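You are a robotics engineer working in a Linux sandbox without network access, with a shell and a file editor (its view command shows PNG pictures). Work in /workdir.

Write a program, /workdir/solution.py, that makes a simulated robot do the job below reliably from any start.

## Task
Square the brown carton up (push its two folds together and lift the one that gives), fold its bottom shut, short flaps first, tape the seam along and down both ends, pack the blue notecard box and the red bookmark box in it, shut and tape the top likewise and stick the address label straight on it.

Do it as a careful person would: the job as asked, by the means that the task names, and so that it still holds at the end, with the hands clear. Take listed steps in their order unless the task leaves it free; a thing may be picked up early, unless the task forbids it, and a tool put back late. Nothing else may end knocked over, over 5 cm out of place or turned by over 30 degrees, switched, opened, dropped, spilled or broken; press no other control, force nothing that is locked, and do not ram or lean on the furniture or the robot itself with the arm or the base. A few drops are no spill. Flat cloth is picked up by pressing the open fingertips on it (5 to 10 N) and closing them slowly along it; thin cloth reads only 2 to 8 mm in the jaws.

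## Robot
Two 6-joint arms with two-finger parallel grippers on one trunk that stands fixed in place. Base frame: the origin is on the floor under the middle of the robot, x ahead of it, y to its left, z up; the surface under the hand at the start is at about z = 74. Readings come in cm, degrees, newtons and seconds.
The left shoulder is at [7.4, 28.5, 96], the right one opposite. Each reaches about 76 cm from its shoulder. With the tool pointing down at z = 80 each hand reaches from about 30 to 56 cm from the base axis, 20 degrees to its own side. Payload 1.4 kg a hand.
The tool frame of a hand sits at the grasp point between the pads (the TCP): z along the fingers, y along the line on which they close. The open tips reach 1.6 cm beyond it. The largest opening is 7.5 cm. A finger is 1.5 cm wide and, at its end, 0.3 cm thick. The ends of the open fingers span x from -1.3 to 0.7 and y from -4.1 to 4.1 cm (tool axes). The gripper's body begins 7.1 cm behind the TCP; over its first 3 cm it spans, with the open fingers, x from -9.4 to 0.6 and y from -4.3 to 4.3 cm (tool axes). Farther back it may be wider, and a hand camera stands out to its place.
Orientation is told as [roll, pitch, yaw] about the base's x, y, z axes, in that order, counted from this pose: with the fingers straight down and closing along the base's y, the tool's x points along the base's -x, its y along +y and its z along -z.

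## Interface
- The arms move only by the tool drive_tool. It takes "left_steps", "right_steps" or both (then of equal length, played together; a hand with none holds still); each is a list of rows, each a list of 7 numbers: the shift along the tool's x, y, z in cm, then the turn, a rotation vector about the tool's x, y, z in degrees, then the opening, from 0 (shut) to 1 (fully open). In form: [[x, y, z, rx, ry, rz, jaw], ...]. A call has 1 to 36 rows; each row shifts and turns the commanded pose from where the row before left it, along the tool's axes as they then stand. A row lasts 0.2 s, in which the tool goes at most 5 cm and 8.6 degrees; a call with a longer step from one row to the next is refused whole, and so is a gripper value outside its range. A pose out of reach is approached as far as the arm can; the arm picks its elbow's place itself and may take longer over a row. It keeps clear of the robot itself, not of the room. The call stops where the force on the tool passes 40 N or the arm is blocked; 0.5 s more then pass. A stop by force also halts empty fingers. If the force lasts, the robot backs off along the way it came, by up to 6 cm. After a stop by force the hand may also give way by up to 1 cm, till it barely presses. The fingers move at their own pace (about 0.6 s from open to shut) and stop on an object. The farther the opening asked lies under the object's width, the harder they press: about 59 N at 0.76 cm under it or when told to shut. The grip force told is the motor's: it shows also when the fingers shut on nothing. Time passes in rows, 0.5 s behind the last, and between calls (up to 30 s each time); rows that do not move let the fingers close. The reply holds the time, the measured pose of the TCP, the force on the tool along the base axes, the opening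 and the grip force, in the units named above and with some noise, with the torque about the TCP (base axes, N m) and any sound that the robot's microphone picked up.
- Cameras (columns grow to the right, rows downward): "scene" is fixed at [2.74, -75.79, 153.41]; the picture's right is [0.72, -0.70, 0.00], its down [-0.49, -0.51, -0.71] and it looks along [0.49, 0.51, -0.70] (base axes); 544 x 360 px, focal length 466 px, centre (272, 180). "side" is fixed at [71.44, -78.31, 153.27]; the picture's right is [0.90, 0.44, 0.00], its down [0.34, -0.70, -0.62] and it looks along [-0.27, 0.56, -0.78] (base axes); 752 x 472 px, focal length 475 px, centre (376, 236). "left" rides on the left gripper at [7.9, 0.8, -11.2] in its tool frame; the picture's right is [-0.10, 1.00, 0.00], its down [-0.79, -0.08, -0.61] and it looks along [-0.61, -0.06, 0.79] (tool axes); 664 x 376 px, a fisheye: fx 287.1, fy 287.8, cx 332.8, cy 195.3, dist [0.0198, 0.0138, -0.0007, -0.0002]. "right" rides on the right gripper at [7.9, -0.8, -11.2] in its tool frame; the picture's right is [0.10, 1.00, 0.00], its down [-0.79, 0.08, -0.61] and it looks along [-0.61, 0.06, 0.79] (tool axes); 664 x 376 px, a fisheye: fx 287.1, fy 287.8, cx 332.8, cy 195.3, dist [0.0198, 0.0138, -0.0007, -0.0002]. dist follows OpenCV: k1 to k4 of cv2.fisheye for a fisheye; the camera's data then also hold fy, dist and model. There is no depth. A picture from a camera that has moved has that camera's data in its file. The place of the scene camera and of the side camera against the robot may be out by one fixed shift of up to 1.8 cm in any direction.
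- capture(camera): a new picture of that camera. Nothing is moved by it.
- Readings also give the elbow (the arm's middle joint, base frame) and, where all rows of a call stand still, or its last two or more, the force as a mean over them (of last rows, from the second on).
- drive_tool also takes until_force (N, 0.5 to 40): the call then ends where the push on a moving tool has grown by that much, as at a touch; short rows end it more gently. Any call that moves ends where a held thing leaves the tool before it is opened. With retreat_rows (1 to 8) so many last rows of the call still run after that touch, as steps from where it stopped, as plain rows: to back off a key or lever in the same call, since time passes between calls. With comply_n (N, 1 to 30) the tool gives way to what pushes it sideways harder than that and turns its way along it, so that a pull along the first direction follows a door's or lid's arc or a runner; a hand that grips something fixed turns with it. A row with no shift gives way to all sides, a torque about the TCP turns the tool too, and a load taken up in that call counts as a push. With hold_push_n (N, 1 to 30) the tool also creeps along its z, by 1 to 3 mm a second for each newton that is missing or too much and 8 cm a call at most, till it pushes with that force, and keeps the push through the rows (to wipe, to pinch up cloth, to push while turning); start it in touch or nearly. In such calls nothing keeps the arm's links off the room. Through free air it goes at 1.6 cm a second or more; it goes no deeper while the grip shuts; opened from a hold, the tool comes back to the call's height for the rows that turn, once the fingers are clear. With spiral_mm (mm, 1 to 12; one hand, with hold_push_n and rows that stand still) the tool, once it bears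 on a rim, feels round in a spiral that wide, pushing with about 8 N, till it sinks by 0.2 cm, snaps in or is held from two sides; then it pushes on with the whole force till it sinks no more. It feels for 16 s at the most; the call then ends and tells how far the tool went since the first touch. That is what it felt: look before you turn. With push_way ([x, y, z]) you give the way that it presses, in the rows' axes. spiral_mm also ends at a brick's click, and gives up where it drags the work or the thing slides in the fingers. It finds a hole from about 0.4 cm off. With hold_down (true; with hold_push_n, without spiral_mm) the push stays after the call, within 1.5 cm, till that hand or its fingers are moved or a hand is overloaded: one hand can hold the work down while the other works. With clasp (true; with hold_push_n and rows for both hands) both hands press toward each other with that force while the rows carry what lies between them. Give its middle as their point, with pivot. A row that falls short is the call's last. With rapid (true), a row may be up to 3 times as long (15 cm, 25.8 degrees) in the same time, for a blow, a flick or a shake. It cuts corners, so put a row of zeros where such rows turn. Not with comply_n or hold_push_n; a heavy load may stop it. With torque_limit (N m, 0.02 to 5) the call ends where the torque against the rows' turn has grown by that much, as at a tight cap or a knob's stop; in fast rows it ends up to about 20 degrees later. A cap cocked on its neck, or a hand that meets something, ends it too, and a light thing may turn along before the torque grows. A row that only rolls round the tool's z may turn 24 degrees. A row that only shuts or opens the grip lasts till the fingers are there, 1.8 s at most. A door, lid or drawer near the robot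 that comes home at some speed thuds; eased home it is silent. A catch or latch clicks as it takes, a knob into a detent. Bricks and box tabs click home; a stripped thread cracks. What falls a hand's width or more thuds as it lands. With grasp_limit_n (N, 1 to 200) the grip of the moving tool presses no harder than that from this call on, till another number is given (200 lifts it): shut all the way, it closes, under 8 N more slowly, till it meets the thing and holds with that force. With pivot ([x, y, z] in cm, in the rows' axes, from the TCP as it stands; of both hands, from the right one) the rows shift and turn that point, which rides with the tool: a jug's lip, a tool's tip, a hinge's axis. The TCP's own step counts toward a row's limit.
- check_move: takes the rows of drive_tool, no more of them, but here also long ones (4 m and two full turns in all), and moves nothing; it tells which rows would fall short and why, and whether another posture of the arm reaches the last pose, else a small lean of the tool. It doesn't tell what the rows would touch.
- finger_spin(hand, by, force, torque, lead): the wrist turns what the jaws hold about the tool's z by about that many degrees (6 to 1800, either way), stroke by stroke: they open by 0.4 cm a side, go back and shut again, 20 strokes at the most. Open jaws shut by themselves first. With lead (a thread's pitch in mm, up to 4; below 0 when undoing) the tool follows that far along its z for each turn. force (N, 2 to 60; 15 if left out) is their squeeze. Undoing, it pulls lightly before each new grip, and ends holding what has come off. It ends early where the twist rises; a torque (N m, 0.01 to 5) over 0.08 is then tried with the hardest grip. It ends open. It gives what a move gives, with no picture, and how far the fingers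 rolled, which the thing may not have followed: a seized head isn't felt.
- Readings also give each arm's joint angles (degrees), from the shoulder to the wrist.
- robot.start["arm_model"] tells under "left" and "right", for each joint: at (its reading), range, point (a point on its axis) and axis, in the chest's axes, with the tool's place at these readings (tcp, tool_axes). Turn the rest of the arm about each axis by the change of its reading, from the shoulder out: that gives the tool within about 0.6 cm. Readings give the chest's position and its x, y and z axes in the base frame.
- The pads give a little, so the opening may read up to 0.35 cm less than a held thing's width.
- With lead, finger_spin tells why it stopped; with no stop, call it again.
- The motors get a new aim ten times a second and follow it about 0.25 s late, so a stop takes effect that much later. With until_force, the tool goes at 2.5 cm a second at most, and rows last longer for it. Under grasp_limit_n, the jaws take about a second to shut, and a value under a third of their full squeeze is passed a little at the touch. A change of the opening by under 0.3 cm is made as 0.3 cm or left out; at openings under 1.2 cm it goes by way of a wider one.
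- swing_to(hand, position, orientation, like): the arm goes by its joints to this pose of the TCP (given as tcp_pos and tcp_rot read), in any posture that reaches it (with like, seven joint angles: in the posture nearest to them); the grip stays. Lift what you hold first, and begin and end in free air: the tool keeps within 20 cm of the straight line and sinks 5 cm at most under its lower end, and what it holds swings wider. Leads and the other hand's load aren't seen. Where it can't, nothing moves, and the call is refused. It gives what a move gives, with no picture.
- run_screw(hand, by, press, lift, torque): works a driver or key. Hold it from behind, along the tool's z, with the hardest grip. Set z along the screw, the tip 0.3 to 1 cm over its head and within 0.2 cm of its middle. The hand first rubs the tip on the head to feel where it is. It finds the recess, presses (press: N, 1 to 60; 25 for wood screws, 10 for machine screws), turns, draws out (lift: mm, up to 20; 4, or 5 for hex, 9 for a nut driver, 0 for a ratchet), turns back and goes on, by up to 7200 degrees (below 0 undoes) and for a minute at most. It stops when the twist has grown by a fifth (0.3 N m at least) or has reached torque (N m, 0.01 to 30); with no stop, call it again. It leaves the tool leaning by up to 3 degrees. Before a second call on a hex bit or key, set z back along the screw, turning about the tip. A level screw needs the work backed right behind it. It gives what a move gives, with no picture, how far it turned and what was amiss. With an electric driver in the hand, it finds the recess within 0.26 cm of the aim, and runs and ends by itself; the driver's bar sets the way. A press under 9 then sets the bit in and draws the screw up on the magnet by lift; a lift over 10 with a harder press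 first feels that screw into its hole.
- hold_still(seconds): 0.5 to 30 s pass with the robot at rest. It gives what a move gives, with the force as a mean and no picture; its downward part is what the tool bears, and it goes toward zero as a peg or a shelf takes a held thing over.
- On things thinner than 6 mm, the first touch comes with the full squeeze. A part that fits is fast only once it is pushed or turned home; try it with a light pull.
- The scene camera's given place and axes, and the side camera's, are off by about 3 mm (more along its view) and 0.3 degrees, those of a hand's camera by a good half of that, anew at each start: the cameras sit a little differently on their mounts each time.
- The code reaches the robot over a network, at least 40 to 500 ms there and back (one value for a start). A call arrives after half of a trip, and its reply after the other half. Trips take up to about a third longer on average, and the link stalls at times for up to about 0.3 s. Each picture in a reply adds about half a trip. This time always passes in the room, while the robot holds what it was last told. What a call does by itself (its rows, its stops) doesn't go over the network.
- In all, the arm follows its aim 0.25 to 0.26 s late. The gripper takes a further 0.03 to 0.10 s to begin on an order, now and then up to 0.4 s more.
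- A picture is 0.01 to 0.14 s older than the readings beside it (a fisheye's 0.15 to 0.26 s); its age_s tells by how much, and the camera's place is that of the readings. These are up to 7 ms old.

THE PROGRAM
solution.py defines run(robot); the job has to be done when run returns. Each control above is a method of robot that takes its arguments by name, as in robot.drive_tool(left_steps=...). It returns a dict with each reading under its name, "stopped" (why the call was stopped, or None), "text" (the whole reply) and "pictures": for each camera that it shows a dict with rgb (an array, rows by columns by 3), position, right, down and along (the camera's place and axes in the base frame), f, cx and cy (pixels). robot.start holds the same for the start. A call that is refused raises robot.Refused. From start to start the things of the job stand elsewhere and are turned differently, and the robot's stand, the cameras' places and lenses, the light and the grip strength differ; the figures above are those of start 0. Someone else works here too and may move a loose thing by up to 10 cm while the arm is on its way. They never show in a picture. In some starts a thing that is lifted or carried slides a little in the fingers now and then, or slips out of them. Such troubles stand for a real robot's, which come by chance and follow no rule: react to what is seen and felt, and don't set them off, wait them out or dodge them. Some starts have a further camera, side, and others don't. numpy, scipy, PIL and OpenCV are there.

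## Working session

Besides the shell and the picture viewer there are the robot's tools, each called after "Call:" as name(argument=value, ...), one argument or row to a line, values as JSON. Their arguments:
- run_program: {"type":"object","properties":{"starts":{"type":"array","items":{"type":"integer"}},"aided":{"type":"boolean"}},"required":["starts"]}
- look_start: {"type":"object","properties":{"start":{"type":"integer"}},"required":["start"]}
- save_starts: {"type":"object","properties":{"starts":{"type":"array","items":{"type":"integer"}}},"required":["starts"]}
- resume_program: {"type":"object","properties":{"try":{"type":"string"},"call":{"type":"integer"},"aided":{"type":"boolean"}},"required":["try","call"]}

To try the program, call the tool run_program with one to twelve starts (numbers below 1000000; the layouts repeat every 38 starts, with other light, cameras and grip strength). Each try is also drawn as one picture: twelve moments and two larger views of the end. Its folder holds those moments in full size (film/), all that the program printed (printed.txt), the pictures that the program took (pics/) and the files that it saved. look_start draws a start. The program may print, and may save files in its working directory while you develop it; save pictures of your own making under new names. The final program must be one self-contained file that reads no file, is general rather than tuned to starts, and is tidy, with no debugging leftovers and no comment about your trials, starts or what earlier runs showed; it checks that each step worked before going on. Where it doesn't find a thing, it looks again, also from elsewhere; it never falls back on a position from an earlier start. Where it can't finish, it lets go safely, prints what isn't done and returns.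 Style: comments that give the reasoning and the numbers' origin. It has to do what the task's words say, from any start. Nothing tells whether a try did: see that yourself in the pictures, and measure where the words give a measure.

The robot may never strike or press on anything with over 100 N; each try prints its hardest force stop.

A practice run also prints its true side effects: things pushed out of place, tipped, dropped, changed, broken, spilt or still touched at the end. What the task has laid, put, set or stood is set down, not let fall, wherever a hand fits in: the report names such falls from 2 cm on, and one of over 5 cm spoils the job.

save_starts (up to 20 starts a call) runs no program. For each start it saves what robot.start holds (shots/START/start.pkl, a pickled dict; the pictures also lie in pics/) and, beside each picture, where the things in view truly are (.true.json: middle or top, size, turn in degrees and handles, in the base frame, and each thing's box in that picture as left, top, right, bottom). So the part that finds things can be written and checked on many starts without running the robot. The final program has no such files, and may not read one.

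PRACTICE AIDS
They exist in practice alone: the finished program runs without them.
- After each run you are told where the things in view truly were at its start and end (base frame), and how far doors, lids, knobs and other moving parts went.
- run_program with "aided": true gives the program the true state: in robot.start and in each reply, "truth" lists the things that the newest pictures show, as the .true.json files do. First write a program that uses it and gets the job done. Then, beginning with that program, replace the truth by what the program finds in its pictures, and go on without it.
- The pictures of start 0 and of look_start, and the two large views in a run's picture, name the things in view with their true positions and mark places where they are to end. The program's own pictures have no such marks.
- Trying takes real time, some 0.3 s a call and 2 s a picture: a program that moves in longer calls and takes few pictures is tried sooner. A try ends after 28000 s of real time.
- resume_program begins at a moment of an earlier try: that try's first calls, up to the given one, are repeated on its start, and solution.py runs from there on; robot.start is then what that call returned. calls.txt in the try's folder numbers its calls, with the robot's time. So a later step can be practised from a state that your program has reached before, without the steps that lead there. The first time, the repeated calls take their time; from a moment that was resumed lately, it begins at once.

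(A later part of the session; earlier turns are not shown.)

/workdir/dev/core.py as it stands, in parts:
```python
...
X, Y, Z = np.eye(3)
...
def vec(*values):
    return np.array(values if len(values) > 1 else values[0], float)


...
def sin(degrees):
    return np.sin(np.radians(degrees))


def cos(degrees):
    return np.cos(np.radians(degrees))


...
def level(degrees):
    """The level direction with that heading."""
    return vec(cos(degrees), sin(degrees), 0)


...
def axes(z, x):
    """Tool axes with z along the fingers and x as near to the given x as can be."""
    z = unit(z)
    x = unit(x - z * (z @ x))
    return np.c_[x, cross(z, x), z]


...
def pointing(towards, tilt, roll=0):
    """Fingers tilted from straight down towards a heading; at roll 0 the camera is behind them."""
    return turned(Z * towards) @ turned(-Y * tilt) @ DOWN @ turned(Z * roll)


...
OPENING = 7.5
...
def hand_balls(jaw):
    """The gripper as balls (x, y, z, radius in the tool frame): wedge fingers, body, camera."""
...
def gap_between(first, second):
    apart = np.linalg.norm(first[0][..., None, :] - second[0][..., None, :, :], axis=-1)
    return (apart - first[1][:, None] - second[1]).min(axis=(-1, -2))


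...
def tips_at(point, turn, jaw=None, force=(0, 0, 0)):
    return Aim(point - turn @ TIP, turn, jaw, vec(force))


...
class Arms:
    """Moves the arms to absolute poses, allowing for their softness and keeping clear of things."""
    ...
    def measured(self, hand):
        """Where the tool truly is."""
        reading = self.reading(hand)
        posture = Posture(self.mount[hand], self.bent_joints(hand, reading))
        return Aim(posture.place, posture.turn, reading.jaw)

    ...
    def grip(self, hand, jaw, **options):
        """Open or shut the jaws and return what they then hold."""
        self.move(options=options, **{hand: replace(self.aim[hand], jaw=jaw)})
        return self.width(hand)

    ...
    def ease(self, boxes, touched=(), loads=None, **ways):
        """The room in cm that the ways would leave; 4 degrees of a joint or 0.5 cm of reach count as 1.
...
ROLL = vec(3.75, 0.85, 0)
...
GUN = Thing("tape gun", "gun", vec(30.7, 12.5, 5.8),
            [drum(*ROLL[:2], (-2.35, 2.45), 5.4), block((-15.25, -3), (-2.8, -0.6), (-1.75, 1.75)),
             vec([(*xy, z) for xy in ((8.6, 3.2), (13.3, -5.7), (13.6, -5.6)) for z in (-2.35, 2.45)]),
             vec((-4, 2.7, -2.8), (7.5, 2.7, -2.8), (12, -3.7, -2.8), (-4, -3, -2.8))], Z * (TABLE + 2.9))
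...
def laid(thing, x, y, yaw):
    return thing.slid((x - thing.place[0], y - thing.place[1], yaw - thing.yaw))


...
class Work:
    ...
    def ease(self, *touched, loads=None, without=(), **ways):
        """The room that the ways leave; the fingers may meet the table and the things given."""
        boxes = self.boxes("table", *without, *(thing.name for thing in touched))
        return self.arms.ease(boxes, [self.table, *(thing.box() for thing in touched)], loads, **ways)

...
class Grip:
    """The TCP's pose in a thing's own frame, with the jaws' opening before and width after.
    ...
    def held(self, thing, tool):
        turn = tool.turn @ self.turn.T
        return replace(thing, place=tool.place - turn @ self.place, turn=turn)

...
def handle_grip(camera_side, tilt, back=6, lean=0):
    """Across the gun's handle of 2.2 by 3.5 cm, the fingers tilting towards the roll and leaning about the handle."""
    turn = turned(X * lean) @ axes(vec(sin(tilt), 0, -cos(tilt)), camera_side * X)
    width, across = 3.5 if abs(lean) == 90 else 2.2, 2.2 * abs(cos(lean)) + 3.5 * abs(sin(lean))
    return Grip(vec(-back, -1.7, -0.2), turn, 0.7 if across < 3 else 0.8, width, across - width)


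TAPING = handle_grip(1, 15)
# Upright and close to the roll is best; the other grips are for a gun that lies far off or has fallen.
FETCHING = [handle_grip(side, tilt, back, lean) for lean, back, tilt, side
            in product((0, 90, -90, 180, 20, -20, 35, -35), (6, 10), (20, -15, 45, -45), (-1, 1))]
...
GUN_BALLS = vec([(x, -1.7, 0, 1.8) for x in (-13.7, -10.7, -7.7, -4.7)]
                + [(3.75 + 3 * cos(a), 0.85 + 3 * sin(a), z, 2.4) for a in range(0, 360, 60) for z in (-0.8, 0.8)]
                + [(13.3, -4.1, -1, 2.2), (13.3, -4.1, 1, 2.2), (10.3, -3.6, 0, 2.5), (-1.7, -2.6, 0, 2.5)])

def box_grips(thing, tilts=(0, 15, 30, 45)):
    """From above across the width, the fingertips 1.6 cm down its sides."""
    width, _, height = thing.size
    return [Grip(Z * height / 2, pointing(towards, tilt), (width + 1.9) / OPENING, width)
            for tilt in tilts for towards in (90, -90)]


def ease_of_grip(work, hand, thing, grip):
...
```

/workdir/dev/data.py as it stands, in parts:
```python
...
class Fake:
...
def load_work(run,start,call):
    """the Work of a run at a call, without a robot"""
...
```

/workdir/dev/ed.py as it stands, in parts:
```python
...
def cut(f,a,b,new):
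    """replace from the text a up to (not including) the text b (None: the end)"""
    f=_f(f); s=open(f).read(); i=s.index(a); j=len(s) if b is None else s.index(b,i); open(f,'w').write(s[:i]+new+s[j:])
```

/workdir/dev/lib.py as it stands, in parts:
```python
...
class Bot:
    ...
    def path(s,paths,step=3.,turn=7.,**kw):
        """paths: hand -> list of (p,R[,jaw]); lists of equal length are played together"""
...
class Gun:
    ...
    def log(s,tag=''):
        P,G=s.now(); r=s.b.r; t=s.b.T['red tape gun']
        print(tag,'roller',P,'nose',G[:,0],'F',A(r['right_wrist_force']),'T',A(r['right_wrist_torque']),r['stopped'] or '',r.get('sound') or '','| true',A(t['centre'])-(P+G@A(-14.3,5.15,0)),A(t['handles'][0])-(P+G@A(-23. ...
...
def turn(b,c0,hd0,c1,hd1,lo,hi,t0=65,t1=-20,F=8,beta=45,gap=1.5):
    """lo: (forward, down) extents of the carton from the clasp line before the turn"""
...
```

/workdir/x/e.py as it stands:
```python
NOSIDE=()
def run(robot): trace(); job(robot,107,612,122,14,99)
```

View /workdir/runs/109_start138/film.png

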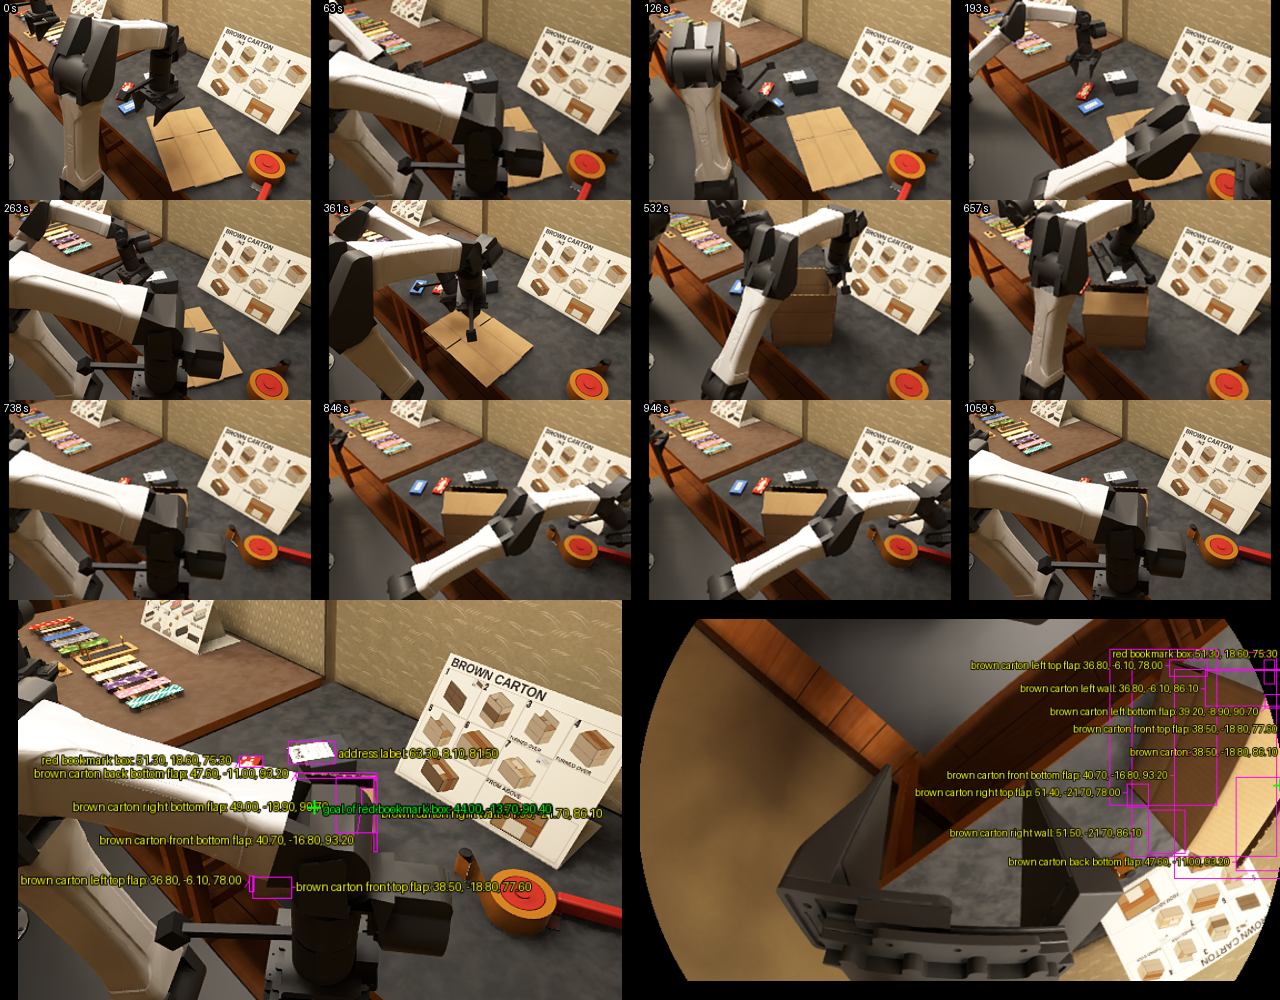

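```bash
cd /workdir && grep -n -i "gun\b\|ROLL" src/30_shapes.py | head -20; sed -n '/^def gun_\|^GUN\|^ROLL/,/^$/p' src/30_shapes.py; sed -n '/^def hand_balls/,/^def /p' src/10_arm.py; grep -n "def ease" -A32 src/10_arm.py; ls runs/109_start138/pics | sed -n '/_right.png/p' | tail -12
```

```text
21:    roll = above(yellower, 0.45, 0.1)
26:    return {"card": np.maximum(card, 0.5 * white), "gun": np.max([red, roll, 0.7 * pale], axis=0), "white": white,
277:ROLL = vec(3.75, 0.85, 0)
278:# The roll, the handle, the tape on its way to the roller, and the plate that carries them.
279:GUN = Thing("tape gun", "gun", vec(30.7, 12.5, 5.8),
280:            [drum(*ROLL[:2], (-2.35, 2.45), 5.4), block((-15.25, -3), (-2.8, -0.6), (-1.75, 1.75)),
283:# What the roll looks like from above, however the gun lies: at least this patch.
284:ANY_ROLL = Thing(GUN.name, "gun", vec(9, 9, 2), [drum(0, 0, (-1, 1), 4.5)], Z * (TABLE + 4.3))
ROLL = vec(3.75, 0.85, 0)
# The roll, the handle, the tape on its way to the roller, and the plate that carries them.
GUN = Thing("tape gun", "gun", vec(30.7, 12.5, 5.8),
            [drum(*ROLL[:2], (-2.35, 2.45), 5.4), block((-15.25, -3), (-2.8, -0.6), (-1.75, 1.75)),
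             vec([(*xy, z) for xy in ((8.6, 3.2), (13.3, -5.7), (13.6, -5.6)) for z in (-2.35, 2.45)]),
             vec((-4, 2.7, -2.8), (7.5, 2.7, -2.8), (12, -3.7, -2.8), (-4, -3, -2.8))], Z * (TABLE + 2.9))
# What the roll looks like from above, however the gun lies: at least this patch.
ANY_ROLL = Thing(GUN.name, "gun", vec(9, 9, 2), [drum(0, 0, (-1, 1), 4.5)], Z * (TABLE + 4.3))
def hand_balls(jaw):
    """The gripper as balls (x, y, z, radius in the tool frame): wedge fingers, body, camera."""
    gap = jaw * OPENING / 2
    balls = [(-4.46, 0, z, 3.2) for z in (-11, -14, -17)]
    balls += [(2, 0, -12.5, 1), (4.5, 0, -12.5, 1), (8.3, 0, -12.6, 2.1)]
    balls += [(x, y, -8.6, 1.9) for x in (-7.9, -4.4, -0.9) for y in (-2.8, 2.8)]
    balls += [(x, y, -7.7, 0.8) for x in (-8.8, -6.1, -2.7, 0) for y in (-3.7, 3.7)]
    for s in (-1, 1):
        balls += [(-0.2, s * (gap + 0.15), 0.9, 0.7), (-0.6, s * (gap + 0.3), -0.8, 1.1)]
        balls += [(x, s * (0.8 * gap + 0.5), -3, 1.3) for x in (-0.6, -2.6)]
        balls += [(x, s * (0.6 * gap + 0.9), -5.6, 1.5) for x in (-0.8, -4.4)]
    return vec(balls)


# So many of an arm's balls come before those of the fingers.
ABOVE_FINGERS = 32


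def gaps_to(balls, boxes):
324:    def ease(self, boxes, touched=(), loads=None, **ways):
325-        """The room in cm that the ways would leave; 4 degrees of a joint or 0.5 cm of reach count as 1.
326-
327-        The fingers and their load may meet the touched boxes, and the hand come 2 cm closer to them.
328-        """
329-        room, balls = np.inf, []
330-        for hand, way in ways.items():
331-            way = way if isinstance(way, list) else [way]
332-            q = self.joints(hand, way)
333-            unreached = (UPPER_ARM + FOREARM) * (1 - cos((q[:, 2].min() - ELBOW_SET) / 2))
334-            room = min(room, slack(q).min() / 4, 2 * unreached)
335-            if room < 0:
336-                return room - 5
337-            centres, radii = self.balls(hand, q, max(aim.jaw or 0 for aim in way), (loads or {}).get(hand))
338-            balls.append((centres, radii))
339-            room = min(room, gaps_to(balls[-1], boxes).min(),
340-                       gaps_to((centres[:, :ABOVE_FINGERS], radii[:ABOVE_FINGERS] - 2), touched).min())
341-        return min(room, gap_between(*balls).min()) if len(balls) == 2 else room
342-
343-    def route(self, hand, goal, boxes, jaw, margin):
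344-        """Joint-space corners of a short way to the goal that keeps the margin, or None."""
345-        start = self.joints(hand)
346-        lever = vec(1, 1, 0.8, 0.5, 0.45, 0.3)
347-        ends = [(q, self.gaps(hand, q, boxes, jaw)[:, None] - 0.3) for q in (start, goal)]
348-
349-        def length(a, b):
350-            return np.linalg.norm((a - b) * lever, axis=-1)
351-
352-        def free(a, b):
353-            q = np.linspace(a, b, int(length(a, b) / 2.5) + 2)
354-            # Close to its ends the way may pass each thing as closely as they do.
355-            need = np.min([gaps + 0.12 * length(q, end) for end, gaps in ends], axis=0)
356-            return (self.gaps(hand, q, boxes, jaw) >= np.minimum(need, margin)).all()
272_right.png
305_right.png
312_right.png
318_right.png
340_right.png
350_right.png
353_right.png
367_right.png
381_right.png
395_right.png
408_right.png
421_right.png
```

```bash
cd /workdir && python3 - <<'E'
import cv2,numpy as np,glob
P='runs/109_start138/pics/'
fs=sorted(glob.glob(P+'3[3-5]*'+'.png')); print([f[len(P):] for f in fs])
ims=[cv2.imread(P+n) for n in ('340_right.png','350_right.png')]
s=[f for f in fs if 'side' in f][:2]
S=cv2.imread(s[0]); print(S.shape)
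top=np.hstack(ims)
c=cv2.resize(S[150:472,380:752],None,fx=1.78,fy=1.78); sc=cv2.imread([f for f in fs if 'scene' in f][0]); d=cv2.resize(sc[130:360,300:544],None,fx=2.49,fy=2.49)
h=min(c.shape[0],d.shape[0]); bot=np.hstack([c[:h],d[:h]]); W=top.shape[1]; bot=np.pad(bot,((0,0),(0,max(0,W-bot.shape[1])),(0,0)))[:,:W]
cv2.imwrite('v/a.png',np.vstack([top,bot]))
E
```

```text
['337_left.png', '340_right.png', '342_scene.png', '343_side.png', '346_scene.png', '347_side.png', '350_right.png', '353_right.png', '354_scene.png', '355_side.png']
(472, 752, 3)
```

View /workdir/v/a.png

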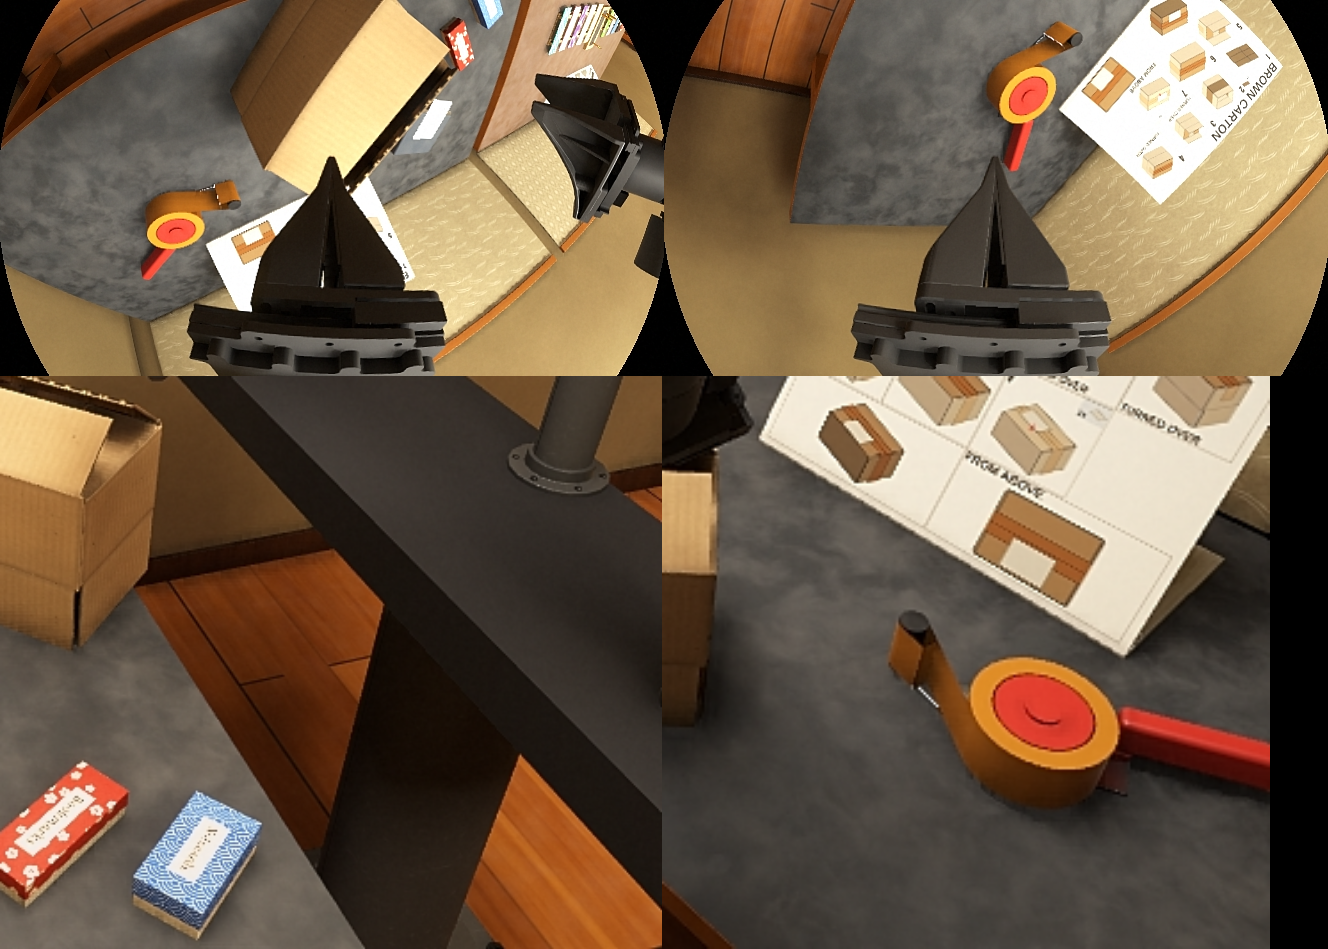

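```bash
cd /workdir && cat > /tmp/a.py <<'E'
import sys; sys.path.insert(0,'/workdir/dev')
from data import *
def roll_gap(grip):
    balls = np.r_[hand_balls(grip.opening), [(-8.4,s*(0.6*grip.opening*OPENING/2+0.9),-6.3,1.0) for s in (-1,1)]]
    P=(grip.place + balls[:, :3] @ grip.turn.T)
    x, y, z = (P-ROLL).T
    a=(np.hypot(np.maximum(np.hypot(x, y) - 5.4, 0), np.maximum(np.abs(z) - 2.45, 0)) - balls[:, 3])
    # handle vs body
    q=np.maximum(np.abs(P-(-9.1,-1.7,0))-(6.1,1.1,1.75),0); b=(np.linalg.norm(q,axis=1)-balls[:,3])[:20]
    q=np.maximum(np.abs(P-(12,-2.5,0))-(3.3,3.7,2.45),0); c=(np.linalg.norm(q,axis=1)-balls[:,3])
    return a.min(),b.min(),c.min()
for side in (-1,1):
  for back in (6,10):
    for tilt in (45,20,-15,-25,-32,-38,-45):
        print(side,back,tilt,' | '.join('%d: %.1f %.1f %.1f'%(lean,*roll_gap(handle_grip(side,tilt,back,lean))) for lean in (0,35,-35,90,-90)))
E
python3 /tmp/a.py
```

```text
-1 6 45 0: 2.9 3.2 13.2 | 35: 2.9 3.3 13.2 | -35: 2.9 3.3 13.2 | 90: 3.1 3.8 13.2 | -90: 3.4 3.8 13.2
-1 6 20 0: 1.8 4.8 9.9 | 35: 2.5 4.8 8.8 | -35: 1.7 4.8 9.4 | 90: 3.4 5.4 8.9 | -90: 1.0 5.4 9.7
-1 6 -15 0: -0.2 4.5 4.1 | 35: 0.2 4.5 3.2 | -35: -1.5 4.5 3.9 | 90: 0.1 5.1 3.3 | -90: -1.7 5.1 4.0
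-1 6 -25 0: -1.0 4.0 2.4 | 35: -0.4 4.1 2.0 | -35: -1.9 4.1 2.5 | 90: -1.0 4.6 2.0 | -90: -3.0 4.6 2.3
-1 6 -32 0: -1.5 3.8 1.6 | 35: -1.0 3.9 1.5 | -35: -1.9 3.9 1.7 | 90: -1.4 4.3 1.5 | -90: -3.2 4.3 1.6
-1 6 -38 0: -1.9 3.6 1.3 | 35: -1.4 3.7 1.3 | -35: -1.9 3.7 1.3 | 90: -1.7 4.1 1.3 | -90: -3.2 4.1 1.3
-1 6 -45 0: -1.9 3.5 1.1 | 35: -2.1 3.6 0.1 | -35: -2.1 3.6 0.3 | 90: -1.8 3.9 -0.4 | -90: -3.2 3.9 0.9
-1 10 45 0: 6.9 3.2 17.2 | 35: 6.9 3.3 17.1 | -35: 6.9 3.3 17.2 | 90: 7.1 3.8 17.2 | -90: 7.2 3.8 17.2
-1 10 20 0: 5.7 4.8 13.3 | 35: 6.1 4.8 12.6 | -35: 3.9 4.8 13.0 | 90: 7.1 5.4 12.7 | -90: 3.8 5.4 13.2
-1 10 -15 0: 0.3 3.5 7.7 | 35: 1.1 3.7 7.1 | -35: -1.0 3.7 7.5 | 90: 1.2 4.1 7.1 | -90: -1.7 4.1 7.6
-1 10 -25 0: -1.0 2.5 6.2 | 35: -0.3 2.7 6.0 | -35: -1.9 2.7 6.2 | 90: -0.5 3.0 6.0 | -90: -1.7 3.0 6.2
-1 10 -32 0: -1.4 1.8 5.6 | 35: -1.0 2.0 5.5 | -35: -1.9 2.0 5.6 | 90: -1.1 2.3 5.5 | -90: -2.5 2.3 5.5
-1 10 -38 0: -1.9 1.3 5.3 | 35: -1.4 1.6 4.6 | -35: -1.9 1.6 4.8 | 90: -1.7 1.7 4.4 | -90: -3.2 1.7 5.3
-1 10 -45 0: -1.9 1.1 3.8 | 35: -2.0 1.1 2.6 | -35: -2.1 1.1 3.0 | 90: -1.8 1.1 2.4 | -90: -3.2 1.1 3.6
1 6 45 0: 3.2 -0.0 13.5 | 35: 3.2 -0.2 13.5 | -35: 3.2 -0.2 13.5 | 90: 3.4 0.2 13.5 | -90: 3.8 0.2 13.5
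1 6 20 0: 3.5 2.1 13.9 | 35: 3.5 2.3 13.0 | -35: 3.6 2.3 13.5 | 90: 3.7 2.6 13.0 | -90: 4.2 2.6 13.9
1 6 -15 0: 2.9 4.9 6.0 | 35: 3.3 4.9 4.5 | -35: 2.6 4.9 5.0 | 90: 4.2 5.6 4.4 | -90: 0.1 5.6 5.8
1 6 -25 0: 2.3 4.6 3.5 | 35: 2.4 4.6 2.2 | -35: 1.7 4.6 2.5 | 90: 3.4 5.2 1.8 | -90: -1.3 5.2 3.2
1 6 -32 0: 1.5 4.2 1.7 | 35: 1.1 4.3 0.6 | -35: 0.4 4.3 0.7 | 90: 2.2 4.9 -0.1 | -90: -2.1 4.9 1.4
1 6 -38 0: 0.1 4.0 0.1 | 35: -0.0 4.0 -0.7 | -35: -0.8 4.0 -0.7 | 90: 1.2 4.6 -1.6 | -90: -2.1 4.6 -0.1
1 6 -45 0: -1.6 3.7 -1.7 | 35: -0.9 3.8 -2.1 | -35: -2.1 3.8 -2.1 | 90: 0.0 4.3 -2.1 | -90: -2.1 4.3 -2.0
1 10 45 0: 7.2 2.3 17.5 | 35: 7.2 2.5 17.5 | -35: 7.2 2.5 17.5 | 90: 7.3 2.6 17.5 | -90: 7.6 2.6 17.5
1 10 20 0: 7.5 3.4 17.3 | 35: 7.5 3.5 16.2 | -35: 7.5 3.5 16.6 | 90: 7.6 4.0 16.2 | -90: 8.0 4.0 17.1
1 10 -15 0: 5.3 4.9 8.4 | 35: 4.3 4.9 7.3 | -35: 3.5 4.9 7.6 | 90: 5.3 5.6 7.2 | -90: 0.4 5.6 8.2
1 10 -25 0: 3.2 4.6 5.8 | 35: 2.1 4.6 4.9 | -35: 1.7 4.6 5.1 | 90: 3.0 5.2 4.7 | -90: -2.1 5.2 5.6
1 10 -32 0: 1.5 4.2 4.1 | 35: 0.5 4.2 3.5 | -35: 0.4 4.2 3.5 | 90: 1.3 4.8 3.2 | -90: -2.1 4.8 3.9
1 10 -38 0: 0.1 3.7 2.8 | 35: -0.8 3.8 2.5 | -35: -0.8 3.8 2.5 | 90: -0.1 4.4 2.3 | -90: -2.1 4.4 2.7
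1 10 -45 0: -1.7 3.2 1.8 | 35: -2.1 3.3 1.8 | -35: -2.1 3.3 1.8 | 90: -1.8 3.8 1.8 | -90: -2.1 3.8 1.8
```

```bash
cd /workdir && cat > /tmp/b.py <<'E'
import sys; sys.path.insert(0,'/workdir/dev')
from data import *
exec(open('/tmp/a.py').read().split('for side')[0].split('from data import *')[1])
w=load_work(109,'138',313)
print('edge',w.edge,w.table, w.things['leaflet'].place)
F=[((side,tilt,back,lean),handle_grip(side,tilt,back,lean)) for lean,back,tilt,side in product((0,20,-20,35,-35,50,-50),(6,10),(20,-15,45,-30),(-1,1))]
F=[(k,g) for k,g in F if min(roll_gap(g))>-0.3]
del w.things['leaflet']
for yaw in (60,90,105,116,135,160,200):
  print('yaw',yaw)
  for y in (-40,-48,-56):
    o=[]
    for x in (55,60,65,70):
        g=laid(GUN,x,y,yaw); r=[(ease_of_grip(w,'right',g,gr),k) for k,gr in F]
        e,k=max(r); old=max((e for e,k in r if k[1]!=-30 and abs(k[3])<50))
        o.append('%5.1f %-18s(%4.1f)'%(e,str(k).replace(' ',''),old))
    print('  y',y,' '.join(o))
# reach for pressing on the hub
for d in (50,54,58,62,66,70):
    o=[]
    for tilt in (15,24,30,40,50,60):
        p=vec(7.4,-28.5,79.6)+d*level(-17); o.append('%d:%.1f'%(tilt,w.ease(w.things['tape gun'],right=tips_at(p,pointing(-17,tilt),0))))
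    print(d,o)
E
python3 /tmp/b.py
```

```text
edge 32.6666666666667 Box(centre=array([ 64.17, -18.17,  69.  ]), axes=array([[1., 0., 0.],
       [0., 1., 0.],
       [0., 0., 1.]]), half=array([31.5 , 59.83,  5.  ])) [ 93.17 -26.14  83.76]
yaw 60
  y -40   4.4 (-1,20,6,0)       ( 4.4)   3.8 (1,-15,10,-20)    ( 3.8)   3.6 (-1,20,10,-20)    ( 3.6)   2.1 (1,-15,10,-35)    ( 2.1)
  y -48   3.8 (1,-15,10,-20)    ( 3.8)   3.8 (1,-15,10,-20)    ( 3.8)   2.1 (1,-15,6,-35)     ( 2.1)   2.1 (1,-15,10,-35)    ( 2.1)
  y -56   3.8 (1,-15,10,-20)    ( 3.8)   2.1 (1,-15,10,-35)    ( 2.1)   2.1 (1,-15,10,-35)    ( 2.1)  -3.8 (1,45,10,-20)     (-3.8)
yaw 90
  y -40   3.8 (1,-15,10,-20)    ( 3.8)   3.8 (1,-15,6,-20)     ( 3.8)   2.1 (1,-15,6,-35)     ( 2.1)   1.4 (1,-30,6,-35)     ( 0.6)
  y -48   3.8 (1,-15,10,-20)    ( 3.8)   3.1 (1,-30,6,-20)     ( 2.1)   2.1 (1,-15,6,-35)     ( 2.1)  -3.8 (1,20,10,-20)     (-3.8)
  y -56   3.1 (1,-30,6,-20)     ( 2.1)   2.1 (1,-15,6,-35)     ( 2.1)   1.4 (1,-30,6,-35)     (-3.8)  -3.8 (1,20,10,-20)     (-3.8)
yaw 105
  y -40   3.8 (1,-15,10,-20)    ( 3.8)   3.1 (1,-30,6,-20)     ( 2.2)   2.1 (1,-15,6,-35)     ( 2.1)   1.2 (1,-30,6,-35)     (-3.8)
  y -48   3.8 (1,-15,6,-20)     ( 3.8)   3.1 (1,-30,6,-20)     ( 2.1)   1.4 (1,-30,6,-35)     (-3.8)  -3.8 (1,20,10,-20)     (-3.8)
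  y -56   3.1 (1,-30,6,-20)     ( 2.1)   1.4 (1,-30,6,-35)     (-3.8)  -3.8 (1,20,10,-20)     (-3.8)  -3.8 (1,20,10,-20)     (-3.8)
yaw 116
  y -40   3.8 (1,-15,6,-20)     ( 3.8)   3.1 (1,-30,6,-20)     ( 2.1)   1.5 (1,-15,6,-35)     ( 1.5)  -3.8 (1,20,10,-20)     (-3.8)
  y -48   3.1 (1,-30,10,-20)    ( 2.1)   2.9 (1,-30,6,-20)     ( 2.1)   1.4 (1,-30,6,-35)     (-3.8)  -3.8 (1,20,10,-20)     (-3.8)
  y -56   3.1 (1,-30,6,-20)     ( 2.1)   1.4 (1,-30,6,-35)     (-3.8)  -3.8 (1,20,10,-35)     (-3.8)  -3.8 (1,20,10,-35)     (-3.8)
yaw 135
  y -40   3.6 (1,-15,6,-20)     ( 3.6)   3.1 (1,-30,6,-20)     ( 2.1)   1.4 (1,-30,6,-35)     (-3.8)  -3.8 (1,20,10,-35)     (-3.8)
  y -48   3.1 (1,-30,6,-20)     ( 2.1)   1.4 (1,-30,6,-35)     (-3.8)  -3.8 (1,-15,10,20)     (-3.8)  -3.8 (1,-15,10,20)     (-3.8)
  y -56   1.4 (1,-30,6,-35)     (-3.8)  -3.8 (1,-15,10,35)     (-3.8)  -3.8 (1,-15,10,35)     (-3.8)  -3.8 (1,-15,10,35)     (-3.8)
yaw 160
  y -40   3.6 (1,-30,6,0)       ( 1.2)   1.4 (1,-30,6,-35)     (-3.8)  -3.8 (1,-15,10,35)     (-3.8)  -3.8 (1,-15,10,35)     (-3.8)
  y -48   3.6 (1,-30,6,0)       (-3.8)  -3.8 (1,-15,10,35)     (-3.8)  -3.8 (1,-15,10,35)     (-3.8)  -3.8 (1,-15,10,35)     (-3.8)
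  y -56   2.3 (1,-30,6,35)      (-3.8)  -3.8 (1,-15,10,35)     (-3.8)  -3.8 (1,-15,10,35)     (-3.8)  -3.8 (1,-15,10,35)     (-3.8)
yaw 200
  y -40   4.2 (1,-15,6,20)      ( 4.2)   3.2 (1,-30,6,20)      ( 3.0)   2.3 (1,-30,6,35)      (-3.8)  -3.8 (1,-15,10,35)     (-3.8)
  y -48   4.2 (1,-15,6,20)      ( 4.2)   3.5 (1,-15,6,35)      ( 3.5)   2.3 (1,-30,6,35)      (-3.8)  -3.8 (1,-15,10,35)     (-3.8)
  y -56   3.6 (1,-15,10,35)     ( 3.6)   2.3 (1,-30,6,35)      ( 1.5)   1.1 (1,-30,6,35)      (-3.8)  -3.8 (1,20,10,35)      (-3.8)
50 ['15:8.4', '24:9.5', '30:9.1', '40:8.1', '50:7.0', '60:5.4']
54 ['15:0.7', '24:8.8', '30:8.5', '40:6.9', '50:5.7', '60:5.3']
58 ['15:-5.3', '24:1.0', '30:6.3', '40:5.3', '50:2.8', '60:1.5']
62 ['15:-5.3', '24:-5.3', '30:-5.3', '40:5.2', '50:2.5', '60:-0.4']
66 ['15:-5.3', '24:-5.3', '30:-5.3', '40:-5.3', '50:2.5', '60:-0.4']
70 ['15:-5.3', '24:-5.3', '30:-5.3', '40:-5.3', '50:-5.3', '60:-0.4']
```

```bash
cd /workdir && cat > /tmp/c.py <<'E'
import sys,re,glob; sys.path.insert(0,'/workdir/dev')
from data import *
import core
G=dict(vars(core)); exec(open('/workdir/dev/harness.py').read(),G)
tot=0
for d in sorted(glob.glob('/workdir/runs/*_start*')):
    run,st=os.path.basename(d).split('_start'); run=int(run)
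    if run<88 or not os.path.exists(d+'/log.txt'): continue
    L=open(d+'/log.txt').read(); ns=[int(n) for n in re.findall(r'#(\d+) STOP[^\n]*right hand\): the held thing left',L)]
    tot+= '== 14' in L or 'Not done' in L
    if not ns: continue
    try: X=G['states'](run,st)
    except Exception as e: print(d,e); continue
    for n in ns:
        k=max(m for m in X if m<n); D=G['thaw'](X[n][4]); c=D[0]['carried'].get('right')
        if not c or c[0].name!='tape gun': continue
        A=Arms(Fake(0)); A.__dict__.update(D[1]); A.reply=X[n][1]; b=c[1].held(GUN,A.measured('right'))
        later=[m for m in X if n<=m<n+30]; t=X[later[-1] if 0 else later[min(len(later)-1,12)]][2].get('red tape gun')
        print(run,st,n,'held at',b.place.round(),'z',b.turn[:,2].round(1),'yaw%.0f'%b.yaw,'->',t['centre'],t['yaw'],t['tilt'],'FAIL' if 'Not done' in L else '')
print(tot)
E
python3 /tmp/c.py
```

```text
Traceback (most recent call last):
  File "/tmp/c.py", line 15, in <module>
    k=max(m for m in X if m<n); D=G['thaw'](X[n][4]); c=D[0]['carried'].get('right')
ValueError: max() iterable argument is empty
```

```bash
cd /workdir && sed -i 's/k=max(m for m in X if m<n); //' /tmp/c.py && python3 /tmp/c.py
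```

```text
Traceback (most recent call last):
  File "/tmp/c.py", line 15, in <module>
    D=G['thaw'](X[n][4]); c=D[0]['carried'].get('right')
                ~^^^
KeyError: 0
```

```bash
cd /workdir && sed -i 's/^    for n in ns:/    for n in [n for n in ns if n in X]:/' /tmp/c.py && python3 /tmp/c.py
```

```text
92 2 70 held at [ 45. -47.  83.] z [-0.1  0.   1. ] yaw17 -> [44.7, -46.7, 76.9] 16.0 0 FAIL
92 8 245 held at [ 47. -49.  85.] z [-0.7 -0.   0.7] yaw86 -> [57.5, -47.9, 76.9] 94.0 0 FAIL
92 8 283 held at [ 55. -50.  83.] z [-0.1 -0.   1. ] yaw83 -> [57.7, -47.9, 76.9] 80.0 0 FAIL
94 0 262 held at [ 40. -58.  83.] z [-0.1 -0.   1. ] yaw30 -> [38.5, -59.1, 76.9] 31.0 0 
94 0 322 held at [ 58. -37.  96.] z [-0.7 -0.7 -0. ] yaw132 -> [61.2, -42.4, 78.9] 116.0 90 
97 41 580 held at [ 39. -57.  83.] z [-0.1 -0.   1. ] yaw28 -> [38.6, -57.2, 76.9] 30.0 0 
98 40 767 held at [ 45. -47.  83.] z [-0.  0.  1.] yaw17 -> [41.8, -49.2, 76.9] 14.0 0 
98 45 264 held at [ 52. -34. 108.] z [-0.8 -0.6 -0.1] yaw113 -> [70.7, -45.3, 78.9] 157.0 90 FAIL
98 45 265 held at [ 52. -34. 108.] z [-0.8 -0.6 -0.1] yaw113 -> [70.7, -45.3, 78.9] 157.0 90 FAIL
99 10 351 held at [ 53. -42.  90.] z [-0.9 -0.5 -0. ] yaw117 -> [45.3, -31.9, 82.7] 123.0 90 
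99 10 758 held at [ 50. -54.  85.] z [-0.4  0.   0.9] yaw59 -> [48.5, -55.9, 76.9] 52.0 0 
99 10 835 held at [ 60. -42.  89.] z [-0.9 -0.5  0.2] yaw125 -> [63.5, -34.9, 76.9] 172.0 0 
99 10 892 held at [ 48. -55.  82.] z [-0.  0.  1.] yaw60 -> [46.7, -54.4, 76.9] 61.0 0 
101 21 261 held at [ 56. -35. 107.] z [-0.8 -0.6 -0.1] yaw114 -> [33.0, 0.7, 101.9] -57.0 90 FAIL
102 10 503 held at [ 46. -58.  83.] z [-0.1 -0.   1. ] yaw30 -> [42.8, -57.6, 76.9] 30.0 0 
102 7 251 held at [ 43. -49.  85.] z [-0.7  0.   0.7] yaw86 -> [49.7, -50.3, 76.9] 75.0 0 
102 7 289 held at [ 50. -50.  81.] z [-0.  0.  1.] yaw78 -> [49.6, -50.4, 76.9] 75.0 0 
106 116 70 held at [ 41. -53.  83.] z [-0.1  0.   1. ] yaw27 -> [40.6, -52.2, 76.9] 25.0 0 
107 122 480 held at [ 45. -53.  85.] z [-0.4  0.   0.9] yaw60 -> [49.2, -55.0, 76.9] 84.0 0 FAIL
107 122 595 held at [ 49. -50.  86.] z [-0.7 -0.   0.7] yaw88 -> [60.0, -47.7, 76.9] 105.0 0 FAIL
109 138 289 held at [ 55. -47.  86.] z [-0.7 -0.1  0.7] yaw90 -> [65.1, -49.0, 76.9] 116.0 0 FAIL
116
```

```bash
cd /workdir && grep -n "def gap_between" -A8 src/10_arm.py; cat > /tmp/b.py <<'E'
import sys; sys.path.insert(0,'/workdir/dev')
from data import *
exec(open('/tmp/a.py').read().split('for side')[0].split('from data import *')[1])
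def g2(grip):
    b=hand_balls(grip.opening); P=grip.place+b[:,:3]@grip.turn.T; B=GUN_BALLS[4:-1]
    return (np.linalg.norm(P[:,None]-B[:,:3],axis=-1)-b[:,3:]-B[:,3]).min()
for side in (-1,1):
  for back in (6,10):
    for tilt in (20,-15,-30,-45):
        print(side,back,tilt,' | '.join('%d: %.1f (%.1f)'%(lean,g2(handle_grip(side,tilt,back,lean)),min(roll_gap(handle_grip(side,tilt,back,lean)))) for lean in (0,20,-20,35,-35,90,-90,180)))
print([round(g2(g),1) for g in FETCHING[-16:]])
E
python3 /tmp/b.py
```

```text
130:def gap_between(first, second):
131-    apart = np.linalg.norm(first[0][..., None, :] - second[0][..., None, :, :], axis=-1)
132-    return (apart - first[1][:, None] - second[1]).min(axis=(-1, -2))
133-
134-
135-def other_than(hand):
136-    return HANDS[hand == "left"]
137-
138-
-1 6 20 0: 2.3 (1.8) | 20: 2.8 (2.2) | -20: 2.0 (1.8) | 35: 3.2 (2.5) | -35: 2.0 (1.7) | 90: 3.7 (3.4) | -90: 2.1 (1.0) | 180: 2.5 (2.0)
-1 6 -15 0: -0.5 (-0.2) | 20: 0.4 (-0.1) | -20: -1.1 (-1.1) | 35: 0.8 (0.2) | -35: -1.6 (-1.5) | 90: 1.3 (0.1) | -90: -1.8 (-1.7) | 180: -0.1 (-0.2)
-1 6 -30 0: -2.2 (-1.5) | 20: -1.3 (-1.0) | -20: -2.8 (-1.9) | 35: -0.8 (-1.0) | -35: -3.4 (-1.9) | 90: -0.4 (-1.1) | -90: -3.1 (-3.2) | 180: -1.8 (-1.1)
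-1 6 -45 0: -3.5 (-1.9) | 20: -3.1 (-1.9) | -20: -3.3 (-1.9) | 35: -2.7 (-2.1) | -35: -3.5 (-2.1) | 90: -2.4 (-1.8) | -90: -4.7 (-3.2) | 180: -3.5 (-1.9)
-1 10 20 0: 6.0 (4.8) | 20: 6.3 (4.7) | -20: 5.9 (4.7) | 35: 6.6 (4.8) | -35: 5.8 (3.9) | 90: 7.5 (5.4) | -90: 5.5 (3.8) | 180: 6.1 (5.1)
-1 10 -15 0: 1.0 (0.3) | 20: 2.0 (0.9) | -20: -0.1 (-0.9) | 35: 2.0 (1.1) | -35: -1.0 (-1.0) | 90: 2.6 (1.2) | -90: -1.1 (-1.7) | 180: 1.4 (0.7)
-1 10 -30 0: -1.8 (-1.1) | 20: -0.8 (-1.0) | -20: -2.4 (-1.9) | 35: -0.6 (-1.0) | -35: -2.9 (-1.9) | 90: -0.3 (-1.0) | -90: -2.2 (-2.1) | 180: -1.4 (-1.0)
-1 10 -45 0: -3.2 (-1.9) | 20: -3.3 (-1.9) | -20: -3.3 (-1.9) | 35: -2.8 (-2.0) | -35: -3.2 (-2.1) | 90: -2.4 (-1.8) | -90: -4.1 (-3.2) | 180: -3.3 (-1.9)
1 6 20 0: 3.5 (2.1) | 20: 3.6 (2.3) | -20: 3.7 (2.3) | 35: 3.6 (2.3) | -35: 3.8 (2.3) | 90: 4.1 (2.6) | -90: 4.7 (2.6) | 180: 3.5 (2.4)
1 6 -15 0: 3.2 (2.9) | 20: 3.5 (3.1) | -20: 3.0 (2.7) | 35: 3.8 (3.3) | -35: 2.7 (2.6) | 90: 4.6 (4.2) | -90: 0.4 (0.1) | 180: 3.3 (2.9)
1 6 -30 0: 1.7 (1.9) | 20: 1.7 (1.7) | -20: 0.9 (1.3) | 35: 1.8 (1.0) | -35: 0.3 (0.8) | 90: 1.0 (0.5) | -90: -1.7 (-1.9) | 180: 2.1 (2.1)
1 6 -45 0: -0.9 (-1.7) | 20: -1.4 (-1.9) | -20: -1.4 (-1.9) | 35: -1.8 (-2.1) | -35: -1.9 (-2.1) | 90: -2.7 (-2.1) | -90: -2.3 (-2.1) | 180: -0.5 (-1.3)
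1 10 20 0: 7.5 (3.4) | 20: 7.6 (3.4) | -20: 7.6 (3.4) | 35: 7.5 (3.5) | -35: 7.7 (3.5) | 90: 7.9 (4.0) | -90: 8.3 (4.0) | 180: 7.5 (3.7)
1 10 -15 0: 4.6 (4.9) | 20: 4.6 (4.8) | -20: 4.0 (4.7) | 35: 4.7 (4.3) | -35: 2.8 (3.5) | 90: 5.5 (5.3) | -90: 0.5 (0.4) | 180: 5.0 (5.3)
1 10 -30 0: 1.4 (2.0) | 20: 1.4 (1.6) | -20: 1.5 (1.6) | 35: 1.6 (1.0) | -35: 0.4 (0.8) | 90: 2.4 (1.8) | -90: -2.4 (-2.1) | 180: 1.8 (2.4)
1 10 -45 0: -2.4 (-1.7) | 20: -2.3 (-1.9) | -20: -2.3 (-1.9) | 35: -2.2 (-2.1) | -35: -2.1 (-2.1) | 90: -1.4 (-1.8) | -90: -2.6 (-2.1) | 180: -2.0 (-1.3)
[np.float64(-1.4), np.float64(0.0), np.float64(0.4), np.float64(0.4), np.float64(0.0), np.float64(0.0), np.float64(0.4), np.float64(0.4), np.float64(0.0), np.float64(0.0), np.float64(0.4), np.float64(0.4), np.float64(0.1), np.float64(0.2), np.float64(0.2), np.float64(0.1)]
```

```bash
cd /workdir && PYTHONPATH=dev python3 - <<'E'
from ed import *
cut('50','TAPING = handle_grip(1, 15)','def box_grips','''def clears_roll(grip):
    balls, gun = hand_balls(grip.opening), GUN_BALLS[5:]
    return gap_between((grip.place + balls[:, :3] @ grip.turn.T, balls[:, 3]), (gun[:, :3], gun[:, 3])) > 0.2


GUN_WEIGHT = 4.3
# Four balls for the handle, one for the neck; the rest are the roll and the nose.
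GUN_BALLS = vec([(x, -1.7, 0, 1.8) for x in (-13.7, -10.7, -7.7, -4.7)] + [(-1.7, -2.6, 0, 2.5)]
                + [(3.75 + 3 * cos(a), 0.85 + 3 * sin(a), z, 2.4) for a in range(0, 360, 60) for z in (-0.8, 0.8)]
                + [(13.3, -4.1, -1, 2.2), (13.3, -4.1, 1, 2.2), (10.3, -3.6, 0, 2.5)])
TAPING = handle_grip(1, 15)
# Upright and close to the roll is best; the other grips are for a gun that lies far off or has fallen.
FETCHING = [grip for lean, back, tilt, side
            in product((0, 90, -90, 180, 20, -20, 35, -35), (6, 10), (20, -15, 45, -30), (-1, 1))
            if clears_roll(grip := handle_grip(side, tilt, back, lean))]
# Across the roll's faces, from wherever neither handle nor roller is in the hand's way.
FETCHING += [Grip(ROLL + 4.4 * level(whence), axes(-level(whence), level(whence + side)), 1, 5.1)
             for whence, side in product((0, 30, 60, 90, 120, 150, 255, 285), (90, -90))]


''')
E
grep -n "GUN_BALLS\|load.balls\[" src/*.py | cut -c1-150; sed -n '/^def clears_roll/,/^def ease_of/p' src/50_carry.py | tail -14
echo 'NOSIDE=()
def run(robot): job(robot,109,306,138,7,99)' > x/e.py; python3 dev/build.py x/e.py;  python3 -c "
import sys; sys.path.insert(0,'dev')
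from core import *
print(len(FETCHING))"
```

```text
src/50_carry.py:34:            weight, centre, balls = GUN_WEIGHT, vec(3.25, 0, 0), GUN_BALLS
src/50_carry.py:50:    balls, gun = hand_balls(grip.opening), GUN_BALLS[5:]
src/50_carry.py:56:GUN_BALLS = vec([(x, -1.7, 0, 1.8) for x in (-13.7, -10.7, -7.7, -4.7)] + [(-1.7, -2.6, 0, 2.5)]
src/50_carry.py:204:    return replace(gun, turn=turn, place=vec(*gun.place[:2], TABLE - (GUN_BALLS[:, :3] @ turn[2] - GUN_BALLS[:, 3]).min()))
src/70_tape.py:64:    handle_end = vec([aim.place + aim.turn @ load.balls[0, :3] for aim in way])
            if clears_roll(grip := handle_grip(side, tilt, back, lean))]
# Across the roll's faces, from wherever neither handle nor roller is in the hand's way.
FETCHING += [Grip(ROLL + 4.4 * level(whence), axes(-level(whence), level(whence + side)), 1, 5.1)
             for whence, side in product((0, 30, 60, 90, 120, 150, 255, 285), (90, -90))]


def box_grips(thing, tilts=(0, 15, 30, 45)):
    """From above across the width, the fingertips 1.6 cm down its sides."""
    width, _, height = thing.size
    return [Grip(Z * height / 2, pointing(towards, tilt), (width + 1.9) / OPENING, width)
            for tilt in tilts for towards in (90, -90)]


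def ease_of_grip(work, hand, thing, grip):
118
```

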